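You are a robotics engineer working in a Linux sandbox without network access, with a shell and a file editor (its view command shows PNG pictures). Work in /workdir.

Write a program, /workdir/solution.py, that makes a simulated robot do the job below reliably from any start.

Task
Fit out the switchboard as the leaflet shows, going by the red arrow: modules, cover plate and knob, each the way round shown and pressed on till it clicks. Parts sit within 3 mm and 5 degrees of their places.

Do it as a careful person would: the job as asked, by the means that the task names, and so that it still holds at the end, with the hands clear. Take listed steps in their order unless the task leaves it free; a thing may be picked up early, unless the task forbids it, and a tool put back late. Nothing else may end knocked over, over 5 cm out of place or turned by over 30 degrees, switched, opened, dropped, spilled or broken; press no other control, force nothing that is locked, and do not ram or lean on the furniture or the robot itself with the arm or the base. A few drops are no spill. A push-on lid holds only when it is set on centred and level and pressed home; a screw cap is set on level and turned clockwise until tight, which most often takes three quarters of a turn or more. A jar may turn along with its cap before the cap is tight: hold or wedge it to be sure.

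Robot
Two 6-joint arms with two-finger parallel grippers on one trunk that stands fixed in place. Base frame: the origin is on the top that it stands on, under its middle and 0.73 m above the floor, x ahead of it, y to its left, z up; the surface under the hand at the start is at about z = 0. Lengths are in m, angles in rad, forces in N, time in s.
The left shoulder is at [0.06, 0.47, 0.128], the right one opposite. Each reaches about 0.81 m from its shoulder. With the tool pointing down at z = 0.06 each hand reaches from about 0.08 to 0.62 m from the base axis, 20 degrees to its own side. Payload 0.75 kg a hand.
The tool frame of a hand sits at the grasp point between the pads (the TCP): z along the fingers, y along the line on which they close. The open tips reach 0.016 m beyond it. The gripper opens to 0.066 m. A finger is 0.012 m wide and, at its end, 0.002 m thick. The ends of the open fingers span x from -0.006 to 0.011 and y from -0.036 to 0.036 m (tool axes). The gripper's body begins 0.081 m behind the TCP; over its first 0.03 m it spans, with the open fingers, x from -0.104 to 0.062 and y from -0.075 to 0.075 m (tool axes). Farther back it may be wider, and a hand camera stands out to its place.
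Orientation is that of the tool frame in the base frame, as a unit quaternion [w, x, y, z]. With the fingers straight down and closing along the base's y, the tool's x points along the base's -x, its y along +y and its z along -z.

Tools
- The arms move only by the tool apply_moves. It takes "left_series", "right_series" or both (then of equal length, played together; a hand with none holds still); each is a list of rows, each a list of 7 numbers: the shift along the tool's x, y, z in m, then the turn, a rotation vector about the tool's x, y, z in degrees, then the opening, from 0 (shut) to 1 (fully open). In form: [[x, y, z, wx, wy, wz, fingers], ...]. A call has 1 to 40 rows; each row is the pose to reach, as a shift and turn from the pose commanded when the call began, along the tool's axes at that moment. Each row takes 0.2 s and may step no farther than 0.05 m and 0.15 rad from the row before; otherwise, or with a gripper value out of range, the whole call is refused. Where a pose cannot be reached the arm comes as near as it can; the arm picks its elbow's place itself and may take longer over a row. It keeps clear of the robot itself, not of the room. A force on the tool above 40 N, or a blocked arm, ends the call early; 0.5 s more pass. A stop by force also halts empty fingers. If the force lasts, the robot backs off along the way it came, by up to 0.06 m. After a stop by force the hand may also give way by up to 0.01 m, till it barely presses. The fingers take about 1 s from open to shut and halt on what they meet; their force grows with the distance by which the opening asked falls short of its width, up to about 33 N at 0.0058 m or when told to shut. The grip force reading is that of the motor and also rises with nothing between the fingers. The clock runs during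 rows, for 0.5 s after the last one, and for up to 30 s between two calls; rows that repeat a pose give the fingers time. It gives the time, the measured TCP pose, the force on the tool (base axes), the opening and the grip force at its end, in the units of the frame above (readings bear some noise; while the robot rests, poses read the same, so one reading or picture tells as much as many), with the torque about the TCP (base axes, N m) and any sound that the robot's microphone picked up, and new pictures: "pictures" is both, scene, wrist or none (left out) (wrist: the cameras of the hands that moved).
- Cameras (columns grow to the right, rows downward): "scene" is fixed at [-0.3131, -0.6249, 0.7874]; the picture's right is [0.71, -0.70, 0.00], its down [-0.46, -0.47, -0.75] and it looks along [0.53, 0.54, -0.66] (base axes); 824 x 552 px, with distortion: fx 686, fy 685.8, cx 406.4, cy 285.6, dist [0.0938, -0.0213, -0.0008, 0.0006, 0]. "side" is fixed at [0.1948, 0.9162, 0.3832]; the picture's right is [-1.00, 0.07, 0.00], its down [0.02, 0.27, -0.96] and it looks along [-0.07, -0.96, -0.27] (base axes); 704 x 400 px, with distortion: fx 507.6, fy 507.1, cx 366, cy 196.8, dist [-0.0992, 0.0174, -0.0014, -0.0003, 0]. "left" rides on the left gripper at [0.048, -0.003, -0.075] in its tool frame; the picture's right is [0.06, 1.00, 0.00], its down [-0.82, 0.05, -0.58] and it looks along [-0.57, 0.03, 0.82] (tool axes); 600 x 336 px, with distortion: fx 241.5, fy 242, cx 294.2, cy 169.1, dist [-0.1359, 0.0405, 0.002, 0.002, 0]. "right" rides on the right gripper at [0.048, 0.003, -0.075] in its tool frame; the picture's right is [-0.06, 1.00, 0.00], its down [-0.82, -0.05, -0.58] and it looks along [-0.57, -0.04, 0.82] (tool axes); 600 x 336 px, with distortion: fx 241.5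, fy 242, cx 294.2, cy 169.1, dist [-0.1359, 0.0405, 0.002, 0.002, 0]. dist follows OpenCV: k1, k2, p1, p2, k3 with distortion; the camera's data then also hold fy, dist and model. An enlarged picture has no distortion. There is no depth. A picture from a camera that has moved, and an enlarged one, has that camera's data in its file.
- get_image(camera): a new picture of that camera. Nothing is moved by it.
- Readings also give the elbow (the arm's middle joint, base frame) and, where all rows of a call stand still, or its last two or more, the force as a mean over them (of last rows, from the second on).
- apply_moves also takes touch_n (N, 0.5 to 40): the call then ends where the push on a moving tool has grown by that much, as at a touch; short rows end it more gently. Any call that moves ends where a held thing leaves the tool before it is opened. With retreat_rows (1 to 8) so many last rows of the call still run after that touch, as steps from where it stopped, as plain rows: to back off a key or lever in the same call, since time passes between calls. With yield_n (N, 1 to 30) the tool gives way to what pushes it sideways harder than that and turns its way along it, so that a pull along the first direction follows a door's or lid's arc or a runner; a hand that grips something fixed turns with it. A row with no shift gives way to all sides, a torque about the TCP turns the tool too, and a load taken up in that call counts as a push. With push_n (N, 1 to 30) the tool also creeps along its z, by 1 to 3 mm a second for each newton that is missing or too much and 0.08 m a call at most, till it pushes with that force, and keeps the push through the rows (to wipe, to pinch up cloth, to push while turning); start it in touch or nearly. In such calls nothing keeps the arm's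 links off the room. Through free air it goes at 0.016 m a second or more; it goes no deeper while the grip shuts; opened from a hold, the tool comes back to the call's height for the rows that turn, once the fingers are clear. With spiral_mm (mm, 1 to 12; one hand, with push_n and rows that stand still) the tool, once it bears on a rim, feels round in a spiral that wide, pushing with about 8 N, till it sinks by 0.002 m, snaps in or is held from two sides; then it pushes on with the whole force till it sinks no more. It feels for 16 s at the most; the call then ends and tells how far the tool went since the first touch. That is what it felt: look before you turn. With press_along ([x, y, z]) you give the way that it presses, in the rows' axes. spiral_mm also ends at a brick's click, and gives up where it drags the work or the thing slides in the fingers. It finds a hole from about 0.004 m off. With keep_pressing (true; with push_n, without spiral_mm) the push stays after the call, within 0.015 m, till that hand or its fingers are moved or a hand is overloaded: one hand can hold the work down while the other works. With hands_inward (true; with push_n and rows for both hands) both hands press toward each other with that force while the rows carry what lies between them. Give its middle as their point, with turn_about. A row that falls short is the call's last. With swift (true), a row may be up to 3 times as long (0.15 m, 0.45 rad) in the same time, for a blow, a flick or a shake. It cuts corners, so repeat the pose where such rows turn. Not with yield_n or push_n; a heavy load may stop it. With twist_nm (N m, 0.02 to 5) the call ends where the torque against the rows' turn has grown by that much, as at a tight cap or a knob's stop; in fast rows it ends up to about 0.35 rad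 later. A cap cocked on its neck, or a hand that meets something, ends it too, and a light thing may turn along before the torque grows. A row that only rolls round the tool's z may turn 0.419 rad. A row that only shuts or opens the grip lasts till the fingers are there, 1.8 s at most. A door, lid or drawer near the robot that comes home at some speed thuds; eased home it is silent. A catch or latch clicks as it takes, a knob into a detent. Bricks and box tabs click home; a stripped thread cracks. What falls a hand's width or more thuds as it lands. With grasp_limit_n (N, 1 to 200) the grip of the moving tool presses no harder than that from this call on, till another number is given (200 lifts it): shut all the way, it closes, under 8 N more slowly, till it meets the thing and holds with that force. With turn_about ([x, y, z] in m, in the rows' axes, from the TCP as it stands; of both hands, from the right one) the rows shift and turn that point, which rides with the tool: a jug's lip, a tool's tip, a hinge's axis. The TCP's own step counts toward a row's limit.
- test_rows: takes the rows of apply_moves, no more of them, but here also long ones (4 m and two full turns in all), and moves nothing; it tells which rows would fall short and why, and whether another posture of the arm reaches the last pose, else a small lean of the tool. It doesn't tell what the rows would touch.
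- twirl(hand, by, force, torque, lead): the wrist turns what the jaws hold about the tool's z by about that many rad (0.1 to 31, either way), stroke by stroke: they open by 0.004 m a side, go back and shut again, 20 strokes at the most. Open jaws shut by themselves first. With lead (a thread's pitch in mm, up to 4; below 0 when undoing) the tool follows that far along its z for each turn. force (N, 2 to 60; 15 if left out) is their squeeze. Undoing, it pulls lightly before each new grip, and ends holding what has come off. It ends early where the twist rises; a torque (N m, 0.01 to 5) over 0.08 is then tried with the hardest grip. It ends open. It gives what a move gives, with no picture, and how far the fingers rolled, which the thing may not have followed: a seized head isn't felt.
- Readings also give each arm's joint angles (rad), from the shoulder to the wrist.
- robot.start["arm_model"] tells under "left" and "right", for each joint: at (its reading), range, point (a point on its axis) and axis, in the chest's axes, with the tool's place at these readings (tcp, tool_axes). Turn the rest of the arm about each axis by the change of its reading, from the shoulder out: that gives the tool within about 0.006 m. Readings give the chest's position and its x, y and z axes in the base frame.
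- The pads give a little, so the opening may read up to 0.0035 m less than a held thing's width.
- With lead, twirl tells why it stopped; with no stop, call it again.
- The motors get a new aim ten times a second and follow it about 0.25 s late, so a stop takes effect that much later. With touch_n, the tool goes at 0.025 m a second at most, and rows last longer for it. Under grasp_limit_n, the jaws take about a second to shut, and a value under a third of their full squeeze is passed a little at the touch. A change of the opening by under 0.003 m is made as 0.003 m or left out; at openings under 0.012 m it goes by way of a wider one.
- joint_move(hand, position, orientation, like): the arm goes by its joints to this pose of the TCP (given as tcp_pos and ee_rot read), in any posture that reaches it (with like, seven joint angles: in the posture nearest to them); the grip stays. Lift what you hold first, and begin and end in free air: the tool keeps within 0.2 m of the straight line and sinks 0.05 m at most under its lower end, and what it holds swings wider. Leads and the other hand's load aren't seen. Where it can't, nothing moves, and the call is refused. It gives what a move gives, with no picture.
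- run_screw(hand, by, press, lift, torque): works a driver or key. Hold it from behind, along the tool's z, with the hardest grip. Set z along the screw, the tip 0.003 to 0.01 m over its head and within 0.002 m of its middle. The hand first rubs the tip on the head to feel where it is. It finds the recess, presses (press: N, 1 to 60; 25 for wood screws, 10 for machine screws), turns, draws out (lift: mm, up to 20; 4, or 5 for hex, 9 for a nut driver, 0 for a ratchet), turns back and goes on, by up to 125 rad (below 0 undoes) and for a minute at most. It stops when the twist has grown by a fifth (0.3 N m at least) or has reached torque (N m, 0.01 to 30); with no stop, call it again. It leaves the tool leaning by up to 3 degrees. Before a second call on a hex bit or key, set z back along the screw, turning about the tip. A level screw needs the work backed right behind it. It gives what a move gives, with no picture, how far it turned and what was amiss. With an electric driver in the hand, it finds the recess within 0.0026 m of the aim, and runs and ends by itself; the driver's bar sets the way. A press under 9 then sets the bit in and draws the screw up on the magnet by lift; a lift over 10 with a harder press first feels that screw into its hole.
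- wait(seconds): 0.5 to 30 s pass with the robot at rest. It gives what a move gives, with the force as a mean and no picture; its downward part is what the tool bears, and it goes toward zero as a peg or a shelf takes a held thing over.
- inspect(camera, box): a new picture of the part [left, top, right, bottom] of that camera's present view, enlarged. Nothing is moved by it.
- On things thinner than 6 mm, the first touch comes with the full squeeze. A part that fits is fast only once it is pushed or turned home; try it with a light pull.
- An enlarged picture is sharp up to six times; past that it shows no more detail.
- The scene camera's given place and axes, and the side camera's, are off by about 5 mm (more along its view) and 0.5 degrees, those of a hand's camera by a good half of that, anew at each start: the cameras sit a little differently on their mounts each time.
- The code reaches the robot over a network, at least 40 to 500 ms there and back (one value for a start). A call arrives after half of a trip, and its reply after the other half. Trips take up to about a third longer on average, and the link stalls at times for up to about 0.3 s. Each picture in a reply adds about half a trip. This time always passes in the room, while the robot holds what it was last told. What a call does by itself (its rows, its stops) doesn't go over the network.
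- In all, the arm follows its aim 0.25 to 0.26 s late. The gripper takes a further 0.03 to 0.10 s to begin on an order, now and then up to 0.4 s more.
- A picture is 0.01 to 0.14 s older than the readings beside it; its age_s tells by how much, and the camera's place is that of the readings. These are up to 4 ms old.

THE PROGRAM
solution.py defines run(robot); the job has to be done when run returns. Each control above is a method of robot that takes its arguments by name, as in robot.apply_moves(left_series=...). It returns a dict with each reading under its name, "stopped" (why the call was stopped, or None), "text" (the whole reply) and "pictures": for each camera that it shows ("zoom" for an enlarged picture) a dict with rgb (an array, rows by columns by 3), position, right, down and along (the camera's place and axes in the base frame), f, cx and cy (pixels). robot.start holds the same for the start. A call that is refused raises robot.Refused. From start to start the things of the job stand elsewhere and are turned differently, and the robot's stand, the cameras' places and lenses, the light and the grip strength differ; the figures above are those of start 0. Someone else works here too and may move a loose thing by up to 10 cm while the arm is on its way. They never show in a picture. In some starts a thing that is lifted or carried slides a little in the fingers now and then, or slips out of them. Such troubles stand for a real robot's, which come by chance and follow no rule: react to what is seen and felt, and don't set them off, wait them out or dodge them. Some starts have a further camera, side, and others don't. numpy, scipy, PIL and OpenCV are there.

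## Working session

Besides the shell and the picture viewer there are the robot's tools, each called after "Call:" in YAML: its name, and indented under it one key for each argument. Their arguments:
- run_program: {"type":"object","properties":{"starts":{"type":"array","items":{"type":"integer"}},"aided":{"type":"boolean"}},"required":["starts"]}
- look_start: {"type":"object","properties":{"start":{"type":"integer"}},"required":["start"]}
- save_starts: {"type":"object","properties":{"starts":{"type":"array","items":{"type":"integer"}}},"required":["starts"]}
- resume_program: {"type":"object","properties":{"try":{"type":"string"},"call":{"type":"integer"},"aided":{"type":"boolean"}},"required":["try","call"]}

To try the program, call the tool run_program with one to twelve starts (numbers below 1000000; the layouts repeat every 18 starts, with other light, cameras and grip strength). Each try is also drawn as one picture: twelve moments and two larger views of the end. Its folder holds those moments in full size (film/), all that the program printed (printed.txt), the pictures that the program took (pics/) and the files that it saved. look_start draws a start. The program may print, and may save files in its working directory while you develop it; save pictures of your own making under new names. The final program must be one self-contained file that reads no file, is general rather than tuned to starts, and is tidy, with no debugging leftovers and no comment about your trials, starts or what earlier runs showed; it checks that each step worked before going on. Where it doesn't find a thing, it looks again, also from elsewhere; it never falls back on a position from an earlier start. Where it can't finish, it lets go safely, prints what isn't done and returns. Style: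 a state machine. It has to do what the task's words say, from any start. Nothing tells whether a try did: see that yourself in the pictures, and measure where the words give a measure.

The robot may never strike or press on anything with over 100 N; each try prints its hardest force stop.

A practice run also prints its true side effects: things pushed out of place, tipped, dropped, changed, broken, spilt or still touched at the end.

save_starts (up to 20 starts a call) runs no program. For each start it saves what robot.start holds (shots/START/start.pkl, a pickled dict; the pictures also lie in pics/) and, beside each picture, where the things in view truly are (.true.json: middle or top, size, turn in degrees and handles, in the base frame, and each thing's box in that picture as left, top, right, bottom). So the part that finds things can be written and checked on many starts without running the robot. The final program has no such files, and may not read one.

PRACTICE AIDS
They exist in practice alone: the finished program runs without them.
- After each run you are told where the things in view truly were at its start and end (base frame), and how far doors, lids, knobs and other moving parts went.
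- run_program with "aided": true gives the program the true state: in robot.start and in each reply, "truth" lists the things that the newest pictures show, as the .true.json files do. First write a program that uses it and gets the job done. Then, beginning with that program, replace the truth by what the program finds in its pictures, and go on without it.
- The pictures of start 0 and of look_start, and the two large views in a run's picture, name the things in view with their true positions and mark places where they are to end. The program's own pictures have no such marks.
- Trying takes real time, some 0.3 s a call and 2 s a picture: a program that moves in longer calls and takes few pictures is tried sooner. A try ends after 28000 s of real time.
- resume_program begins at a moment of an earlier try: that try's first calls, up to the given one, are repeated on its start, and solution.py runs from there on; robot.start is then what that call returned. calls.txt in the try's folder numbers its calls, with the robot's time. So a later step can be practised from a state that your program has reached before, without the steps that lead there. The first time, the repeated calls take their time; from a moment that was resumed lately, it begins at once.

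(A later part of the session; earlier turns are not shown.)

```bash
cd /workdir; sed -n 1,340p src/h_job.py
```

```text
# --------------------------------------------------------------------- job

@dataclass(eq=False)
class Step:
    """A part of the leaflet: its seat on the base, how far above that it enters, and how deep it is led in."""
    kind: str
    seat: np.ndarray
    entry: float
    led: float


def leaflet_steps():
    steps = [Step(kind, shift(x * MM, y * MM, HEAD * MM), BODY * MM, 12 * MM) for kind, x, y, _ in slots()]
    regulator = next(step.seat for step in steps if step.kind == "regulator")
    return steps + [Step("plate", shift(z=10 * MM), HEAD * MM, 4 * MM),
                    Step("knob", regulator @ shift(z=16.5 * MM), (SHAFT - 0.5) * MM, 7 * MM)]


SYMMETRIC = ("indicator", "charger", "blank", "plate")
TRAY = 4 * MM
CLEARANCE = 125 * MM
FEELERS = ((0, 0), (0, 0), (0.5, 0), (-0.5, 0), (0, 0.5), (0, -0.5), (1, 0), (-1, 0), (0, 1), (0, -1))
FAR_PATCHES = list(itertools.product((0.29, 0.05), (0.12, -0.12, 0.36, -0.36)))
INNER_PATCHES = [(x, y) for y in (0.24, 0.08, 0.4) for x in (0.16, 0.32, 0.0)]
OUTER_PATCHES = [(x, y) for y in (0.08, 0.24, 0.4) for x in (0.48, -0.14)] + [(x, 0.56) for x in (0.16, 0.32, 0.48)]
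MOST_SETBACKS, MOST_ROUNDS = 10, 40


def frame_of(part, margin):
    """Points around a part, for a picture of it."""
    return around(part.pose @ shift(*part.shape.middle), (part.shape.high - part.shape.low) / 2 / MM + margin)


def patch(place, half):
    """The corners of a level square."""
    return around(shift(*place), (half / MM, half / MM, 0))


class Job:
    """The state machine. Each state is a method that returns the next one."""

    def __init__(self, robot):
        self.robot = Listener(robot)
        self.arms = [Arm(self.robot, side) for side in ("left", "right")]
        self.scene = Picture(robot.start["pictures"]["scene"])
        self.steps = leaflet_steps()
        self.assembly = base_shape()
        self.base = self.part = self.move = self.trouble = None
        self.loose, self.fitted, self.ghosts, self.agenda, self.fixtures = [], [], [], [], list(MAST)
        self.floor = TRAY
        self.setbacks = self.rounds = self.pops = 0

    # --- what is where

    @property
    def step(self):
        return self.steps[0]

    def seats(self):
        seat = self.base @ self.step.seat
        return [seat, seat @ spin(EZ, np.pi)] if self.step.kind in SYMMETRIC else [seat]

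    def obstacles(self, without=None):
        boxes = self.fixtures + [part_box(part) for part in self.loose if part is not without]
        if self.base is not None:
            boxes += [box(self.base, low / MM, high / MM) for low, high in self.assembly.boxes]
        return boxes

    def over_base(self, point, margin=0.0):
        return bool((np.abs(move(inv(self.base), point)[:2]) < np.add((0.125, 0.105), margin)).all())

    def candidates(self):
        return [part for part in self.loose if part.kind == self.step.kind]

    def missing(self):
        return Counter(step.kind for step in self.steps) - Counter(part.kind for part in self.loose)

    def holds(self):
        return self.arm.opening == 0 and self.arm.width > 10 * MM

    def planner(self, arm):
        return Planner(arm, self.seats(), self.obstacles(self.part), self.floor - TRAY)

    # --- moving

    def use(self, arm):
        if arm is not self.arm:
            self.park()
            self.arm = arm

    def park(self):
        self.travel(pose(DOWN, np.r_[self.arm.pivots[0, :2] + (0.32, 0), 0.2]))

    def free(self, start, end):
        """How much room the hand has on the way between two poses."""
        arm, obstacles = self.arm, self.obstacles(self.part)
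        first, last = arm.posture(start), arm.posture(end)
        if first is None or last is None:
            return -1
        path = [nudge(T, arm.error) for T in arm.path(first, last, np.linspace(0, 1, 12))]
        postures = [arm.posture(T) for T in path]
        if any(joints is None for joints in postures) or np.abs(np.diff(postures, axis=0)).max() > 1.5:
            return -1
        return min(room(T, arm.width, obstacles, self.floor) for T in path)

    def raised(self, T):
        """A pose over T at the height for travelling, which leans less if need be."""
        top = moved(T, max(0, self.floor + CLEARANCE - T[2, 3]) * EZ)
        poses = [plumbed(top, angle * DEG) for angle in (0, 15, 30, 60)]
        return next((P for P in poses if self.arm.posture(P) is not None), top)

    def route(self, start, T):
        """The poses on the way to T: up, across and down. Where it is tight, the hand turns over the middle."""
        if norm(gap(start, T)[:2]) < 0.06 and norm(gap(start, T)[3:]) < 1 and self.free(start, T) > 1:
            return [T]
        first, last = self.raised(start), self.raised(T)
        hubs = [self.raised(moved(P, (0.25 - P[0, 3]) * EX)) for P in (first, last)]
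        best, most = None, -np.inf
        for via in ([], hubs[:1], hubs[1:], hubs):
            route = [first, *via, last]
            clear = min(self.free(a, b) for a, b in zip(route, route[1:]))
            if clear > most:
                best, most = route, clear
            if clear > 1.5:
                break
        return best + [T]

    def travel(self, T, speed=0.2):
        at = self.arm.pose
        for stop in self.route(at, T):
            if norm(gap(at, stop)) > 1 * MM:
                self.arm.go(stop, speed if abs(stop[2, 3] - at[2, 3]) < 0.02 else 0.6 * speed)
            at = stop

    def back_off(self):
        """Draws the hand back from what it is at."""
        arm = self.arm
        up = moved(arm.pose, 0.04 * EZ)
        for T in (up if self.holds() else arm.pose @ shift(z=-0.04), up, plumbed(up, 10 * DEG)):
            if arm.posture(T) is not None:
                arm.go(T, 0.06)
                return

    def overlook(self, point, height, yaws=(), size=0.0):
        """Brings the camera over a thing of that size, with the open fingertips at that height above it."""
        arm, obstacles = self.arm, self.obstacles()
        side = np.sign(arm.pivots[0, 1]) * np.pi / 2
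        for back, yaw in itertools.product((0.15, 0.5, 0.9), (*yaws, -side, 0, np.pi, side)):
            hand = pose(rot(EZ * yaw) @ DOWN, point + height * EZ) @ shift(back * height + max(0, size - 0.05))
            if room(hand, FULL_WIDTH, obstacles, self.floor) > 1 and arm.posture(hand) is not None and (
                    arm.clears_robot(self.route(arm.pose, hand))):
                arm.opening = FULL_WIDTH
                self.travel(hand)
                arm.drive(arm.order)
                return True
        return False

    def hand_on(self, T):
        """The upright hand with its fingertips at a place on the base, closing along the arrow."""
        hands = [pose(rot(EZ * (heading(self.base[:3, 0]) + turn)) @ DOWN, T[:3, 3]) for turn in (0, np.pi)]
        return max(hands, key=lambda hand: hand[:3, 0] @ (self.arm.pivots[0] - T[:3, 3]))

    # --- looking

    def scene_view(self, points):
        return enlarge(self.robot, "scene", self.scene, points)

    def arms_near(self, point):
        return sorted(self.arms, key=lambda arm: norm(arm.pivots[0] - point))

    def far_view(self, place, half):
        """A picture of a patch from the scene camera."""
        self.park()
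        return self.scene_view(patch(place + 0.03 * EZ, half))

    def near_view(self, place, half):
        """A picture of a patch from the nearer hand, or None if that can't get over it."""
        self.use(self.arms_near(place)[0])
        return self.hand_view(place, half) if self.overlook(place, 0.2) else None

    def hand_view(self, place, half):
        """A picture of a patch from where the hand is. If the base is in it, the hand's error is learnt as well."""
        on_base = self.base is not None and self.over_base(place, 0.03)
        if on_base:
            self.fix()
        return self.arm.look(np.r_[patch(place, half), patch(place + on_base * 0.06 * EZ, half)])

    def base_views(self):
        """Pictures of the base and its surroundings from all sides."""
        view, middle = around(self.base @ shift(z=-0.02), (150, 130, 35)), self.base[:3, 3]
        hiding = [(SHAPES["plate"], self.seats()[0])] * (self.step.kind == "plate")
        self.park()
        pictures = [self.scene_view(around(self.base @ shift(z=-0.02), (180, 160, 35)))]
        for yaw in np.sign(self.arm.pivots[0, 1]) * np.pi * np.array([-1, -0.5, 0]):
            if self.overlook(middle, 0.13, [yaw], 0.09):
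                with contextlib.suppress(BaseLost):
                    self.fix(hiding)
                    pictures.append(self.arm.look(view))
        return pictures

    def fix(self, others=(), half=20 * MM, afresh=False):
        """Learns the hand's error from a picture of the base and of what is fitted to it."""
        arm = self.arm
        picture = arm.look(around(self.base, (150, 140, 0) if afresh else (90, 80, 0)))
        fit = find_again(picture, self.assembly, self.base, half, others)
        if afresh or fit.quality < 0.66:
            other = find_along_rows(picture, self.assembly, fit, others)
            fit = other if afresh or other.beats(fit, 0.1) else fit
        if fit.quality < (0.42 if norm(gap(self.base, fit.pose)[:3]) < 8 * MM else 0.58):
            raise BaseLost("the base is not where it was")
        arm.error = gap(arm.read_pose, self.base @ inv(fit.pose) @ arm.pose)

    def find(self, pictures, kind, place, half, rests, count, without=None):
        """The parts of a kind in a patch that are not known yet, best first."""
        taken = [part.middle for part in self.loose if part is not without and part.kind != "plate"] + self.ghosts
        pictures = [picture.without(self.assembly, self.base) for picture in pictures]
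        plain = kind == "knob" and len(rests) > 1
        fits = search(pictures, SHAPES["drum" if plain else kind], place, half, rests, count,
                      taken * (kind != "plate"), [(self.assembly, self.base)])
        parts = [Part(kind, way_round(pictures, fit.pose, (without or fit).pose) if plain else fit.pose, plain)
                 for fit in fits]
        return [part for part in parts
                if part.ground > self.floor - 25 * MM and distances([part.middle], self.fixtures)[0] > 2 * MM]

    def note(self, parts):
        """Adds these parts to the loose ones, as far as they are missing and lie where nothing else is known."""
        for part in parts:
            known = [other.middle for other in self.loose if "plate" not in (part.kind, other.kind)] + self.ghosts
            if part.kind in self.missing() and all(norm(part.middle - point) > 20 * MM for point in known):
                self.loose.append(part)

    def scan(self, view, spot, half, how):
        """Looks in a patch for all the missing parts that stand upright, and for the next one in that attitude."""
        place = np.r_[spot, self.floor]
        picture = view(place, half + 0.015)
        wanted = [(kind, "upright") for kind in sorted(self.missing(), key=lambda kind: kind == "blank")]
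        for kind, attitude in wanted + [(self.step.kind, how)] * (how != "upright"):
            if picture is not None and kind in self.missing():
                self.note(self.find([picture], kind, place + 12 * MM * EZ * (kind == "plate"), half,
                                    attitudes(kind, attitude), 6 if attitude == "upright" else 2))

    def scan_base(self, first):
        """Looks for the next part on the base and against it, beginning at a spot."""
        pictures, kind = self.base_views(), self.step.kind
        grid = move(self.base, [(x, y, 0) for x in (-0.18, -0.06, 0.06, 0.18) for y in (-0.12, 0, 0.12)])[:, :2]
        for spot in [first, *sorted(grid, key=lambda spot: norm(spot - first))]:
            on_deck = self.over_base(np.r_[spot, 0], -0.02)
            place = np.r_[spot, self.base[2, 3] if on_deck else self.floor + 15 * MM]
            for part in self.find(pictures, kind, place, 0.065, attitudes(kind, "anyhow"), 2):
                part.perched = self.over_base(part.middle, 0.02)
                self.note([part])
            if kind not in self.missing():
                return

    def plan_search(self, dropped=None):
        """Lists where and how to look for parts: first where one was dropped, and the cheap ways before the others."""
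        side = np.sign(self.arm.pivots[0, 1])
        near = [(x, way * y) for patches in (INNER_PATCHES, OUTER_PATCHES) for way in (side, -side) for x, y in patches]
        first, last = [], [(self.scan_base, self.base[:2, 3])]
        if dropped is not None:
            near.sort(key=lambda spot: norm(spot - dropped[:2]))
            first = [(self.scan, view, dropped[:2], 0.11, how)
                     for how in ("fallen", "anyhow") for view in (self.near_view, self.far_view)]
            on_base, last = [(self.scan_base, dropped[:2])], []
            first = on_base + first if self.over_base(dropped, 0.05) else first + on_base
        self.agenda = [
            *first,
            *((self.scan, self.far_view, spot, 0.125, how) for how in ("upright", "fallen") for spot in FAR_PATCHES),
            *((self.scan, self.near_view, spot, 0.09, "fallen") for spot in near),
            *last, *((self.scan, self.near_view, spot, 0.09, "anyhow") for spot in near)]

    def check_hold(self):
        """Sees how the part lies in the fingers, in which it may slide and swing; returns the angle of its swing."""
        arm, part, before = self.arm, self.part, self.move.held
        if not self.holds():
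            raise Trouble(f"the {part.kind} is not in the fingers")
        part.pose = arm.pose @ before
        picture, others = arm.look(frame_of(part, 12)), [(self.assembly, self.base)]
        fit = Fit([picture], part.shape, part.pose, stiffness(1, 0.3), SETTLE[-2:], others)
        slid = find_again(picture, part.shape, part.pose, 0, others)
        fit = slid if slid.beats(fit, 0.04) else fit
        if fit.quality < 0.76:
            swung = best_fit(find_again(picture, part.shape, arm.pose @ spin(EY, angle * DEG) @ before, 10 * MM, others)
                             for angle in (0, 8, -8, 16, -16, 26, -26))
            fit = swung if swung.beats(fit, 0.1) else fit
        if fit.quality < 0.5:
            raise Trouble(f"the {part.kind} is not seen in the fingers")
        part.pose, self.move.held = fit.pose, inv(arm.pose) @ fit.pose
        return norm(gap(before, self.move.held)[3:])

    def hover(self, step, back=0.0):
        """Brings the open hand over a seat and learns its error there."""
        seat = self.base @ step.seat
        if not self.planner(self.arm).within_reach(self.hand_on(seat), np.pi, 0):
            self.use(self.arms_near(seat[:3, 3])[0])
        self.arm.opening = FULL_WIDTH
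        self.travel(self.hand_on(seat) @ shift(back, 0, -35 * MM - back / 2), 0.1)
        self.arm.drive(self.arm.order)
        self.fix([] if step in self.fitted else [(SHAPES[step.kind], seat)])

    def at_seat(self):
        """The pose of the next part if it is seen at its seat, else None."""
        step, seat = self.step, self.base @ self.step.seat
        self.hover(step, 0.07 * (step.kind == "plate"))
        shape, picture = SHAPES[step.kind], self.arm.look(frame_of(Part(step.kind, seat), 10))
        fit = best_fit(Fit([picture], shape, moved(seat, z * MM * EZ), stiffness((1.5, 1.5, 4), (2, 2, 5)), SETTLE,
                           [(self.assembly, self.base)]) for z in (0, 4, 9))
        mark = fit.share("mark")
        return fit.pose if fit.quality > 0.6 and (mark is None or mark > 0.5) else None

    # --- states

    def get_ready(self):
        for self.arm in self.arms:
            self.arm.opening = FULL_WIDTH
            self.park()
            for height in (0.01, -0.06, 0.1):
                self.arm.lift(height)
                if self.arm.find_mount():
                    break
            else:
                raise Trouble("a hand's camera does not show its fingers")
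        return self.find_base

    def find_base(self):
        """Finds the base with each camera, and the leaflet behind it."""
        self.base = None
        views = [(self.far_view, spot, 0.125) for spot in FAR_PATCHES] + [
            (self.near_view, (x, way * y), 0.09) for x, y in sorted(INNER_PATCHES, key=norm) for way in (1, -1)]
        for view, spot, half in views:
            place = np.r_[spot, self.floor]
            picture = view(place, half + 0.105)
            fits = picture and search([picture], self.assembly, place, half, attitudes("base", "upright"))
            if fits:
                self.base = level(fits[0].pose)
                break
        else:
```

```bash
cd /workdir; sed -n 341,700p src/h_job.py
```

```text
            raise BaseLost("the base is not to be seen")
        self.park()
        far = find_again(self.scene_view(around(self.base, (135, 115, 0))), self.assembly, self.base, 40 * MM)
        if far.quality > 0.6:
            self.base = level(far.pose)
        for arm in self.arms:
            self.use(arm)
            for height, size in ((0.15, 0.11), (0.08, 0)):
                if not self.overlook(self.base[:3, 3], height, (), size):
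                    raise BaseLost("the base is out of reach")
                self.fix(half=50 * MM if size else 20 * MM, afresh=size > 0)
            if arm is self.arms[0]:
                self.base = moved(self.base, -arm.error[:3])
                arm.error[:3] = 0
        self.floor = self.base[2, 3] - DECK_HEIGHT * MM
        if far.quality > 0.6:
            self.scene.pose = self.base @ inv(far.pose) @ self.scene.pose
        self.park()
        leaflet = find_leaflet(self.scene_view(around(self.base @ shift(0, 0.28, 0.07), (270, 110, 150))), self.base)
        if leaflet is not None:
            self.fixtures = MAST + [box(leaflet, (-213, -5, -200), (213, 305, 0))]
        else:
            foot = self.base @ shift(0, 0.17, -DECK_HEIGHT * MM) @ spin(EX, LEAFLET_SLOPE)
            self.fixtures = MAST + [box(foot, (-300, 0, -200), (300, 320, 0))]
        self.loose = []
        self.plan_search()
        while self.missing() and self.agenda[0][-1] == "upright":
            self.survey()
        return self.choose

    def survey(self):
        """Takes the next look that is on the agenda."""
        look, *where = self.agenda.pop(0)
        look(*where)
        return self.choose

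    def choose(self):
        """Picks the next part, once all of its kind are found. One that is begun or lies on the base comes first."""
        if self.robot.pops > self.pops:
            return self.secure
        if not self.steps:
            return self.finish
        if self.step.kind in self.missing() and self.agenda:
            return self.survey
        if not self.candidates():
            self.ghosts, self.setbacks = [], self.setbacks + 3
            self.plan_search()
            raise Trouble(f"no {self.step.kind} is to be seen")
        self.rounds += 1
        self.part = min(self.candidates(), key=lambda part: (
            not part.perched, part is not self.part, not upright(part.pose), norm(part.middle - self.base[:3, 3])))
        return self.approach if self.rounds < MOST_ROUNDS else self.give_up

    def approach(self):
        """Looks at the part from close by, and all around if it is not there."""
        part = self.part
        arms = self.arms_near(part.middle)[::-1 if part.refusals else 1]
        plans = ((arm, self.planner(arm).plan(part)) for arm in arms)
        arm, plan = next(((arm, plan) for arm, plan in plans if plan), (self.arms_near(part.middle)[0], None))
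        self.use(arm)
        if part.perched:
            return self.grasp
        yaws = [heading((part.pose @ inv(plan.held))[:3, 1]) - np.pi / 2] if plan else []
        standing = tilt(part.pose) < 5 * DEG
        rests = attitudes(part.kind, "upright") if standing else [part.pose] + attitudes(part.kind, "fallen")
        for height, half in ((0.065 + part.shape.reach / 4, 0.03), (0.2, 0.11)):
            if self.overlook(part.middle, height, yaws, part.shape.reach):
                place = np.r_[part.middle[:2], max(part.ground, self.floor - 2 * TRAY)]
                picture = self.hand_view(place, half + part.shape.reach)
                finds = self.find([picture], part.kind, place, half, rests, 4 if standing else 2, part)
                if finds:
                    part.pose, part.plain = finds[0].pose, finds[0].plain
                    if part.plain and upright(part.pose):
                        part.pose = level(part.pose)
                        return self.choose
                    return self.grasp if half < 0.1 else self.choose
        return self.dismiss

    def dismiss(self):
        """Strikes off a find that has gone. If it stood, it may have fallen over; else it was no such part."""
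        part = self.part
        self.loose.remove(part)
        if upright(part.pose):
            self.agenda.insert(0, (self.scan, self.near_view, part.middle[:2], 0.09, "fallen"))
        else:
            self.ghosts.append(part.middle)
        return self.choose

    def grasp(self):
        """Takes the part, in a way that lets it be seated or, failing that, be turned on the bench.

        After each two goes that came to nothing, one more of the best grips is passed over.
        """
        arm, part, offers = self.arm, self.part, itertools.count()

        def trued():
            return level(part.pose) if tilt(part.pose) < 4 * DEG and not part.perched else part.pose

        def hand(grip, back=0.0):
            return trued() @ inv(grip.held) @ shift(z=-back)

        def allowed(grip):
            way = self.route(arm.pose, hand(grip, 0.04)) + [hand(grip)]
            return arm.clears_robot(way) and next(offers) >= part.tries // 2

        grip = self.planner(arm).plan(Part(part.kind, trued(), part.plain), allowed)
        if grip is None:
            part.refusals += 1
            if part.refusals > 2:
                return self.dismiss
            raise Trouble(f"there is no way to take the {part.kind}")
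        part.tries += 1
        arm.opening, planned = grip.opening, hand(grip)
        self.travel(hand(grip, 0.04))
        for back in (0.04, 0.02):
            arm.settle(hand(grip, back), 3 * MM)
            picture = arm.look(frame_of(part, 12))
            fit = find_again(picture, part.shape, part.pose, 12 * MM, [(self.assembly, self.base)])
            if fit.quality < 0.5:
                return self.lose if part.perched else self.choose
            part.pose = way_round([picture], fit.pose, part.pose) if part.plain else fit.pose
            change = gap(planned, hand(grip))
            if norm(change[:3]) > 20 * MM or norm(change[3:]) > 12 * DEG or arm.posture(hand(grip)) is None:
                return self.grasp if part.tries % 3 else self.choose
        arm.settle(hand(grip), 1.2 * MM, 0.04)
        if norm(gap(arm.pose, hand(grip))[:3]) > 3.5 * MM:
            raise Trouble(f"the fingers do not get to the {part.kind}")
        arm.grip(0)
        self.move = grip
        if abs(arm.width + 1 * MM - grip.width) > 4 * MM:
            arm.grip(grip.opening)
            raise Trouble(f"the fingers missed the {part.kind}")
        arm.lift(20 * MM, 0.04)
        self.check_hold()
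        part.perched, part.tries, part.refusals = False, 0, 0
        return self.insert if grip.seats else self.set_down

    def let_go(self, opening):
        arm = self.arm
        arm.go(arm.pose, 0.02, learn=False)
        self.part.pose = arm.pose @ self.move.held
        arm.grip(opening)
        self.move = None

    def set_down(self):
        """Puts the held part on the bench."""
        arm, grip = self.arm, self.move

        def hand(height):
            return moved(grip.goal, height * MM * EZ) @ inv(grip.held)

        self.travel(hand(30), 0.15)
        if self.holds():
            with contextlib.suppress(Trouble):
                self.check_hold()
        if not self.holds():
            raise Trouble(f"the {self.part.kind} is not in the fingers")
        arm.settle(hand(16), 2 * MM)
        for height in range(12, -16, -3):
            arm.go(hand(height), 0.02, 2, learn=False)
            if arm.pose[2, 3] - hand(height)[2, 3] > 4 * MM or arm.force[2] > 12:
                break
        self.let_go(grip.opening)
        self.back_off()
        return self.resume

    def insert(self):
        """Leads the held part into its place. Where it lands on the rim, it is lifted and aimed anew."""
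        arm, step, part, grip = self.arm, self.step, self.part, self.move

        def hand(height, aside=(0, 0)):
            return grip.goal @ shift(aside[0] * MM, aside[1] * MM, step.entry + height * MM) @ inv(grip.held)

        def miss():
            """Where the part's foot is, in mm from the mouth of its place."""
            foot = move(inv(grip.goal) @ arm.pose @ grip.held, part.shape.low[2] * EZ)
            return (foot - (step.entry + part.shape.low[2]) * EZ) / MM

        def look(half):
            self.check_hold()
            self.fix([(part.shape, part.pose)], half)

        self.travel(hand(25), 0.15)
        look(20 * MM)
        for attempt, aside in enumerate(np.multiply(FEELERS, 3 if part.kind == "plate" else 1)):
            arm.descend(hand(6 if attempt else 9), 0.5 if attempt else 1.0)
            look(0)
            for _ in range(3):
                arm.descend(hand(4), 0.6)
                if norm(miss()[:2]) < (0.9 if part.kind == "plate" else 0.6):
                    break
            arm.descend(hand(-4, aside))
            if miss()[2] > -2:
                arm.sink(hand(-6, aside))
            if miss()[2] < -2 and (part.kind != "plate" or self.check_hold() < 2 * DEG):
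                break
            arm.lift(12 * MM, 0.04)
            self.check_hold()
        else:
            raise Trouble(f"the {part.kind} does not go in")
        if step.led > 4 * MM:
            arm.sink(hand(-step.led / MM, miss()))
        self.let_go(grip.width + (4 if part.kind == "plate" else 7) * MM)
        arm.lift(20 * MM, 0.04)
        return self.press

    def press_on(self, step, off, most):
        """Presses on a part with growing force until it clicks; returns whether it did."""
        arm, clicks = self.arm, self.robot.clicks
        raised = {"switch": 2.4, "indicator": 3.1}.get(step.kind, 0) * MM
        top = self.hand_on(moved(self.base @ step.seat, off + raised * EZ))
        arm.grip(31 * MM if step.kind == "regulator" else 0)
        arm.descend(moved(top, 4 * MM * EZ), 0.8)
        for force in (2, 7, 12, 16, 20, 24, 27, 30):
            arm.push(top, force)
            if self.robot.clicks > clicks or force >= most or arm.force[2] > 33:
                break
        arm.push(top, 0)
        arm.lift(15 * MM, 0.05)
        return self.robot.clicks > clicks

    def press(self):
        """Presses the next part home, and sees that it sits. If it lies askew, it is taken up again."""
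        step, part = self.step, self.part
        clicked = self.robot.clicks - self.robot.pops > len(self.fitted)
        for presses in range(4):
            seen = self.at_seat()
            if seen is None:
                print(f"the {step.kind} is not in its seat")
                return self.lose
            off = gap(self.base @ step.seat, seen)
            if norm(off[:2]) > 2.5 * MM or abs(off[5]) > (4.5 if clicked else 3) * DEG:
                break
            if off[2] < (2 if clicked else 0.6 if presses > 1 else -9) * MM:
                self.assembly.join(part.shape, step.seat[:3, 3], edges=step.kind != "plate")
                self.fitted.append(self.steps.pop(0))
                self.loose.remove(part)
                self.part, self.setbacks, self.rounds, self.ghosts = None, 0, 0, []
                self.plan_search()
                return self.choose
            if presses < 3:
                if step.kind == "plate":
                    self.hover(step)
                clicked |= self.press_on(step, off[:3], 30)
        part.pose, part.plain, part.perched = seen, False, True
        self.setbacks += 1
        return self.resume

    def secure(self):
        """Presses on each fitted part again, since one of them was heard to come loose."""
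        pops = self.robot.pops
        for step in reversed(self.fitted):
            self.hover(step)
            self.press_on(step, 0.5 * MM * EZ, 27 if step.kind == "plate" else 20)
        self.pops = pops
        return self.choose

    def lose(self):
        """Forgets where the part is, except for where to look first."""
        self.loose.remove(self.part)
        self.plan_search(self.part.middle)
        self.part, self.ghosts, self.setbacks = None, [], self.setbacks + 1
        return self.resume

    def recover(self):
        """Gets clear after a step that failed, and finds out where to go on."""
        arm, grip, part = self.arm, self.move, self.part
        self.setbacks += 1
        if self.setbacks > MOST_SETBACKS + 5:
            return self.stop
        if grip:
            part.pose = arm.pose @ grip.held
        arm.drive(arm.order)
        self.back_off()
        if grip and self.holds():
            planner = self.planner(arm)
            self.move = planner.set_aside(part, [grip]) or planner.lay_down(part, grip)
            return self.set_down
        self.move = None
        arm.grip(FULL_WIDTH)
        if part is None or part not in self.loose or isinstance(self.trouble, BaseLost):
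            return self.resume
        if upright(part.pose) and norm(gap(part.pose, self.seats()[0])[:2]) < 30 * MM and (grip or not part.perched):
            return self.press
        return self.lose if grip or part.perched else self.resume

    def resume(self):
        """Goes on with empty hands."""
        trouble, self.trouble = self.trouble, None
        if self.setbacks > MOST_SETBACKS:
            return self.give_up
        if self.base is None:
            return self.get_ready
        return self.find_base if isinstance(trouble, BaseLost) else self.choose

    def give_up(self):
        self.setbacks = max(self.setbacks, MOST_SETBACKS + 1)
        return self.finish

    def finish(self):
        self.arm.opening = FULL_WIDTH
        self.park()
        return self.stop

    def stop(self):
        """Ends the job. What is still held is lowered until it touches, and let go."""
        if self.move and self.holds():
            with contextlib.suppress(Trouble):
                self.arm.lift(self.floor - TRAY - self.part.ground, 0.02)
            with contextlib.suppress(Trouble):
                self.arm.grip(FULL_WIDTH)
                self.back_off()
        if self.steps:
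            print("not done:", ", ".join(step.kind for step in self.steps))


def run(robot):
    job = Job(robot)
    state = job.get_ready
    while state:
        try:
            state = state()
        except (Trouble, robot.Refused) as trouble:
            print(trouble)
            job.trouble, state = trouble, job.recover
```

```bash
cd /workdir; cat src/a_geometry.py src/b_shapes.py src/f_search.py
```

```text
import contextlib
import copy
import functools
import itertools
import re
from collections import Counter
from dataclasses import dataclass

import cv2
import numpy as np
from scipy.ndimage import gaussian_filter1d
from scipy.spatial.transform import Rotation

MM = 1e-3
DEG = np.pi / 180
EX, EY, EZ = np.eye(3)


# ---------------------------------------------------------------- geometry

def rot(vector):
    return cv2.Rodrigues(np.asarray(vector, float))[0]


def rotvec(matrix):
    return Rotation.from_matrix(matrix).as_rotvec()


def pose(turn=None, place=(0, 0, 0)):
    T = np.eye(4)
    if turn is not None:
        T[:3, :3] = turn
    T[:3, 3] = place
    return T


def shift(x=0.0, y=0.0, z=0.0):
    return pose(place=(x, y, z))


def spin(axis, angle):
    return pose(rot(np.asarray(axis) * angle))


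def inv(T):
    return pose(T[:3, :3].T, -T[:3, :3].T @ T[:3, 3])


def move(T, points):
    return np.asarray(points) @ T[:3, :3].T + T[:3, 3]


def moved(T, by):
    """T shifted by a vector in the frame that it is given in."""
    return pose(T[:3, :3], T[:3, 3] + by)


def nudge(T, twist):
    """T shifted and turned about its own origin, along the outer frame's axes."""
    return pose(rot(twist[3:]) @ T[:3, :3], T[:3, 3] + twist[:3])


def gap(start, end):
    """The twist for which nudge(start, twist) is end."""
    return np.r_[end[:3, 3] - start[:3, 3], rotvec(end[:3, :3] @ start[:3, :3].T)]


def norm(vector):
    return float(np.linalg.norm(vector))


def unit(vectors):
    vectors = np.asarray(vectors, float)
    return vectors / np.maximum(np.linalg.norm(vectors, axis=-1, keepdims=True), 1e-12)


def dots(a, b):
    return np.einsum("...i,...i->...", a, b)


def wrap(angle):
    return (angle + np.pi) % (2 * np.pi) - np.pi


def heading(vector):
    return float(np.arctan2(vector[1], vector[0]))


def angle_about(axis, start, end):
    """The turn about an axis that brings one vector round to another."""
    return float(np.arctan2(np.linalg.det([axis, start, end]), start @ end - (axis @ start) * (axis @ end)))


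def tilt(T):
    return float(np.arccos(np.clip(T[2, 2], -1, 1)))


def level(T):
    return pose(rot(EZ * heading(T[:3, 0])), T[:3, 3])


def plumbed(hand, angle):
    """A hand's pose turned toward pointing straight down, by that angle at the most."""
    axis = np.cross(EZ, hand[:3, 2])
    return nudge(hand, np.r_[0, 0, 0, unit(axis) * min(angle, np.pi - tilt(hand))])


# ------------------------------------------------------------------ shapes

CORNERS = ((-1, -1), (1, -1), (1, 1), (-1, 1))


class Shape:
    """What a thing looks like: points on its edges, and boxes that hide what is behind them.

    Sizes are given in mm. The axes are those of the leaflet: x to the right, y along the arrow, z up.
    An edge's sign says whether the picture gets darker (-1) or lighter (+1) outward; 0 is any change.
    slides are the shifts along x after which it can look much the same.
    """

    def __init__(self, kind, spacing):
        self.kind, self.spacing = kind, spacing
        self.boxes = []
        self.rows = []
        self.tags = []
        self.slides = (0,)

    def add(self, point, along, out, face, sign, weight, tag, other=(0, 0, 0), radius=0.0):
        self.rows.append([*np.multiply(point, MM), *along, *out, *face, *other, radius * MM, sign, weight])
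        self.tags.append(tag)

    def line(self, start, end, out, face, sign, weight=1.0, tag="", other=(0, 0, 0), radius=0.0, inset=0.8):
        start, end = np.array(start, float), np.array(end, float)
        length = norm(end - start)
        along = (end - start) / length
        inset = min(inset + radius, length / 3)
        for at in np.linspace(inset, length - inset, max(2, int(length / self.spacing) + 1)):
            self.add(start + along * at, along, out, face, sign, weight, tag, other, radius)

    def polygon(self, corners, sign, weight=1.0, tag=""):
        """A flat mark that faces up; its corners run anticlockwise."""
        corners = np.array(corners, float)
        face = unit(np.cross(corners[1] - corners[0], corners[2] - corners[1]))
        for start, end in zip(corners, np.roll(corners, -1, 0)):
            self.line(start, end, unit(np.cross(end - start, face)), face, sign, weight, tag)

    def rectangle(self, x, y, width, length, z, sign, weight=1.0, tag=""):
        self.polygon([(x + i * width / 2, y + j * length / 2, z) for i, j in CORNERS], sign, weight, tag)

    def circle(self, x, y, radius, z, sign, weight=1.0, tag=""):
        count = max(8, int(2 * np.pi * radius / self.spacing))
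        for angle in np.arange(count) * 2 * np.pi / count:
            out = np.array([np.cos(angle), np.sin(angle), 0])
            self.add(np.array([x, y, z]) + radius * out, np.cross(EZ, out), out, EZ, sign, weight, tag)

    def solid(self, low, high):
        self.boxes.append(np.array([low, high], float) * MM)

    def block(self, width, length, bottom, top, radius, sign, weight=1.0, tag="", skip_top=False):
        """A box with rounded edges, each of which counts where it is part of the outline."""
        low, high = np.array([-width / 2, -length / 2, bottom]), np.array([width / 2, length / 2, top])
        self.solid(low + 0.3 * radius, high - 0.3 * radius)
        axes = np.eye(3)
        for axis in range(3):
            a, b = [k for k in range(3) if k != axis]
            for i, j in itertools.product((-1, 1), repeat=2):
                if skip_top and b == 2 and j == 1:
                    continue
                start = low.copy()
                start[a], start[b] = (high if i > 0 else low)[a], (high if j > 0 else low)[b]
                end = start.copy()
                end[axis] = high[axis]
                self.line(start, end, i * axes[a], j * axes[b], sign, weight, tag, i * axes[a], radius)

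    def join(self, other, place, edges):
        """Takes in another shape, with its origin at a place (in m), with or without its edges."""
        if edges:
            self.rows += [[*(row[:3] + place), *row[3:]] for row in other.rows]
            self.tags = list(self.tags) + list(other.tags)
        self.boxes += [box + place for box in other.boxes]
        return self.close()

    def close(self):
        table = np.array(self.rows)
        self.point, self.along, self.out, self.face, self.other = (table[:, k:k + 3] for k in range(0, 15, 3))
        self.radius, self.sign, self.weight = table[:, 15:].T
        self.tags = np.array(self.tags)
        self.low, self.high = self.point.min(axis=0), self.point.max(axis=0)
        self.middle, self.reach = (self.low + self.high) / 2, norm(self.high - self.low) / 2
        return self

    def outline(self, eye):
        """Which edge points face an eye (given in the shape's frame), where they lie and which way is out."""
        ray = unit(eye - self.point)
        front, side = dots(self.face, ray), dots(self.other, ray)
        cornered = self.other.any(axis=1)
        seen = np.where(cornered, front * side < 0, front > 0.15)
        across = unit(np.cross(self.along, ray))
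        across *= np.sign(dots(across, np.where(cornered[:, None], self.face + self.other, self.out)))[:, None]
        point = self.point + self.radius[:, None] * (across - self.face - self.other)
        return seen, point, across


def hidden(eye, points, boxes, margin=0.0):
    """Which points have one of the boxes between them and the eye."""
    blocked = np.zeros(len(points), bool)
    ray = points - eye
    ray = np.where(np.abs(ray) < 1e-9, 1e-9, ray)
    reach = 1 - (0.7 * MM + 2 * margin) / np.linalg.norm(ray, axis=1)
    for low, high in boxes:
        a, b = (low - margin - eye) / ray, (high + margin - eye) / ray
        enter, leave = np.minimum(a, b).max(axis=1), np.maximum(a, b).min(axis=1)
        blocked |= (enter < leave) & (enter < reach) & (leave > 0)
    return blocked


# ------------------------------------------------------------------ search

SETTLE = (3, 2, 1.5, 1, 0.7, 0.5)
LEAFLET_SLOPE = 61 * DEG
LOOKALIKES = dict(switch=2, regulator=4, socket=4, charger=4, knob=18, base=2)


def attitudes(kind, how):
    """The ways that a part may rest: "upright", "fallen" on something flat, or "anyhow"."""
    if how == "upright":
        tilts = [(0, 0)]
    elif kind == "plate":
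        tilts = [(0, 0)] + [(angle, way) for angle in (10, 20, 30)[:1 if how == "fallen" else 3]
                            for way in range(0, 180, 45)]
    elif kind == "knob":
        tilts = [(angle, 90) for angle in range(0, 91, 90 if how == "fallen" else 15)]
    elif how == "fallen":
        tilts = [(0, 0), (83, 90), (100, 90), (115, 90), (76, 0), (90, 0), (180, 0)]
    else:
        tilts = [(angle, way) for angle in (0, 20, 40, 60, 82, 100, 120, 140, 160, 180)
                 for way in np.linspace(0, 180, max(1, 2 * round(4 * np.sin(angle * DEG))), endpoint=False)]
    return [spin(rot(EZ * way * DEG) @ EX, angle * DEG) for angle, way in tilts]


def resting(shape, T, place):
    """The pose of a shape that is turned like T and rests on a place."""
    return moved(T, place - move(T, shape.middle) * [1, 1, 0] - EZ * move(T, shape.point)[:, 2].min())


def upright(T):
    return tilt(T) < 25 * DEG


def plausible(pictures, kind, fit, others):
    """Whether a fit shows that kind of part, and that way round."""
    if fit.seen < 0.55 or fit.quality < 0.55:
        return False
    if kind in ("plate", "base"):
        return fit.quality > 0.62
    if not upright(fit.pose) or len(pictures) > 1 or kind == "drum":
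        return fit.quality > 0.6 and np.mean([shading(picture, kind, fit.pose, others) for picture in pictures]) > 0.75
    if kind != "blank":
        return (fit.share("mark") or 0) > 0.55
    colours = pictures[0].colours(move(fit.pose, np.mgrid[-7:8:2, -18:19:2, 0:1].reshape(3, -1).T * MM))
    levels, tint = colours.mean(axis=1) + 10, colours.mean(axis=0) + 10
    return levels.min() > 0.68 * levels.max() and tint.min() > 0.7 * tint.max()


def shading(picture, kind, T, others):
    """The share of a part's faces that look as they should: without colour, the body dark and the head light."""
    shape, eye = SHAPES[kind], move(inv(T), picture.eye)
    grid = np.mgrid[-2:3, -2:3, -2:3].reshape(3, -1).T * 0.35
    colours = []
    for low, high in shape.boxes[:2]:
        shares = np.concatenate([np.where(axis, np.sign(eye - low), grid)[grid @ axis == 0] for axis in np.eye(3)
                                 if abs(unit(eye - (low + high) / 2) @ axis) > 0.25])
        points = (low + high) / 2 + shares * (high - low) / 2
        points = move(T, points[~hidden(eye, points, [] if kind == "drum" else shape.boxes)])
        colours.append(picture.colours(points[picture.clear(points, others)]) + 10)
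    both = np.concatenate(colours)
    if len(both) < 8:
        return 0.75
    good, levels = both.min(axis=1) > 0.6 * both.max(axis=1), both.mean(axis=1)
    if kind in ("charger", "drum"):
        good &= levels < 130
    elif min(map(len, colours)) > 4:
        head, body = (np.median(shades.mean(axis=1)) for shades in colours)
        good &= np.r_[levels[:len(colours[0])] > 1.3 * body, levels[len(colours[0]):] < head / 1.3]
    return float(good.mean())


def way_round(pictures, T, before):
    """A drum's pose with its top at the marked face. Where neither face shows, it lies the same way as before."""
    flip = shift(z=-16 * MM) @ spin(EX, np.pi)
    picture = max(pictures, key=lambda picture: abs(unit(picture.eye - T[:3, 3]) @ T[:3, 2]))
    near = T if (picture.eye - T[:3, 3]) @ T[:3, 2] > 0 else T @ flip
    if unit(picture.eye - near[:3, 3]) @ near[:3, 2] < 0.25:
        return T if T[:3, 2] @ before[:3, 2] > 0 else T @ flip
    disc = [rot(EZ * angle * DEG) @ EX * radius * MM for angle in range(0, 360, 10) for radius in (4, 6, 8)]
    levels = picture.colours(move(near, disc)).mean(axis=1) + 10
    return near if np.percentile(levels, 97) > 1.5 * np.median(levels) else near @ flip


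def ranged(plans, eye, shape, T):
    """The score and pose of a shape at that distance along an eye's ray at which it suits all plans best."""
    shifts = np.outer(np.arange(-30, 31, 2) * MM, (T[:3, 3] - eye) / (T[2, 3] - eye[2]))
    scores = np.mean([plan.scores(shape, T, shifts) for plan in plans], axis=0)
    return scores.max(), moved(T, shifts[scores.argmax()])


def search(pictures, shape, place, half, rests, count=3, taken=(), others=()):
    """Fits of such parts that rest within half of a place and not at the taken points, best first.

    With several pictures the parts may also lie higher or lower than the place.
    """
    kind, step = shape.kind, 1.5 * MM if shape.reach < 0.05 else 3 * MM
    yaws = np.linspace(0, 2 * np.pi, 4 * max(8, int(0.5 * min(shape.reach, 0.11) / step)), endpoint=False)
    plane = shift(place[0], place[1], resting(shape, np.eye(4), place)[2, 3])
    plans = [Plan(picture, plane, half + 1.6 * shape.reach + 0.03 * (len(pictures) > 1), step) for picture in pictures]
    finds = []
    for rest, plan in itertools.product(rests, plans):
        poses = [resting(shape, spin(EZ, yaw) @ rest, place) for yaw in yaws]
        for score, T in plan.sweep(shape, poses, half, count, taken):
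            finds.append(ranged(plans, plan.eye, shape, T) if len(plans) > 1 else (score, T))
    finds.sort(key=lambda find: -find[0])
    loose = len(rests) > 1 or kind == "plate"
    hold = stiffness(8, 15) if loose else stiffness((8, 8, 4), 2)
    fits = [Fit(pictures, shape, T, hold, (step / MM * 3,) * 2 * loose + SETTLE, others, 200)
            for _, T in finds[:count + len(rests) // 2]]
    turns = [spin(EZ, turn) for turn in np.linspace(0, 2 * np.pi, LOOKALIKES.get(kind, 1), endpoint=False)]
    fits = [best_fit(Fit(pictures, shape, fit.pose @ turn, hold, SETTLE[2:], others, 200) for turn in turns)
            for fit in fits if fit.quality > 0.4]
    return sorted((fit for fit in fits if plausible(pictures, kind, fit, others)), key=lambda fit: -fit.quality)


def find_again(picture, shape, T, half, others=()):
    """The best fit of a shape that lies within half of its pose T, across the line of sight."""
    hold = stiffness(6, 3)
    best = best_fit(Fit([picture], shape, T @ shift(slide * MM), hold, SETTLE, others) for slide in shape.slides)
    if best.quality > 0.8 or not half:
        return best
    middle, axes = move(T, shape.middle), picture.pose[:3, :3]
    facing = pose(rot(np.cross(axes[:, 2], unit(middle - picture.eye))) @ axes, middle)
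    step = 1.2 * MM if shape.reach < 0.05 else 2.5 * MM
    plan = Plan(picture, facing, half + 1.6 * shape.reach, step)
    poses = [T @ spin(EZ, k * 2 * step / shape.reach) for k in range(-3, 4)]
    return best_fit([best] + [Fit([picture], shape, found, hold, SETTLE, others)
                              for _, found in plan.sweep(shape, poses, half, 3)])


def find_along_rows(picture, shape, fit, others):
    """The best fit of the base near another one. Its slots repeat, so that a fit may be out by a pitch or two."""
    for _ in range(2):
        fit = best_fit([fit] + [Fit([picture], shape, fit.pose @ shift(k * PITCH * MM / 2), stiffness(15, 5),
                                    (8, 6, 4) + SETTLE, others) for k in range(-4, 5)])
    return fit


def find_leaflet(picture, base):
    """The leaflet's pose; it stands behind the board and leans back. None if it is not seen."""
    shape = SHAPES["leaflet"]
    feet = [base @ shift(0, y, -DECK_HEIGHT * MM) @ spin(EX, LEAFLET_SLOPE) for y in np.arange(0.12, 0.3, 0.02)]
    plan = Plan(picture, feet[len(feet) // 2], 0.55, 4 * MM)
    fits = [Fit([picture], shape, T, stiffness((20, 20, 3), (1, 1, 3)), (10, 7, 5, 4, 3))
            for foot in feet for _, T in plan.sweep(shape, [foot], 0.08, 1)]
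    fits = [fit for fit in fits if fit.quality > 0.6]
    return best_fit(fits).pose if fits else None
```

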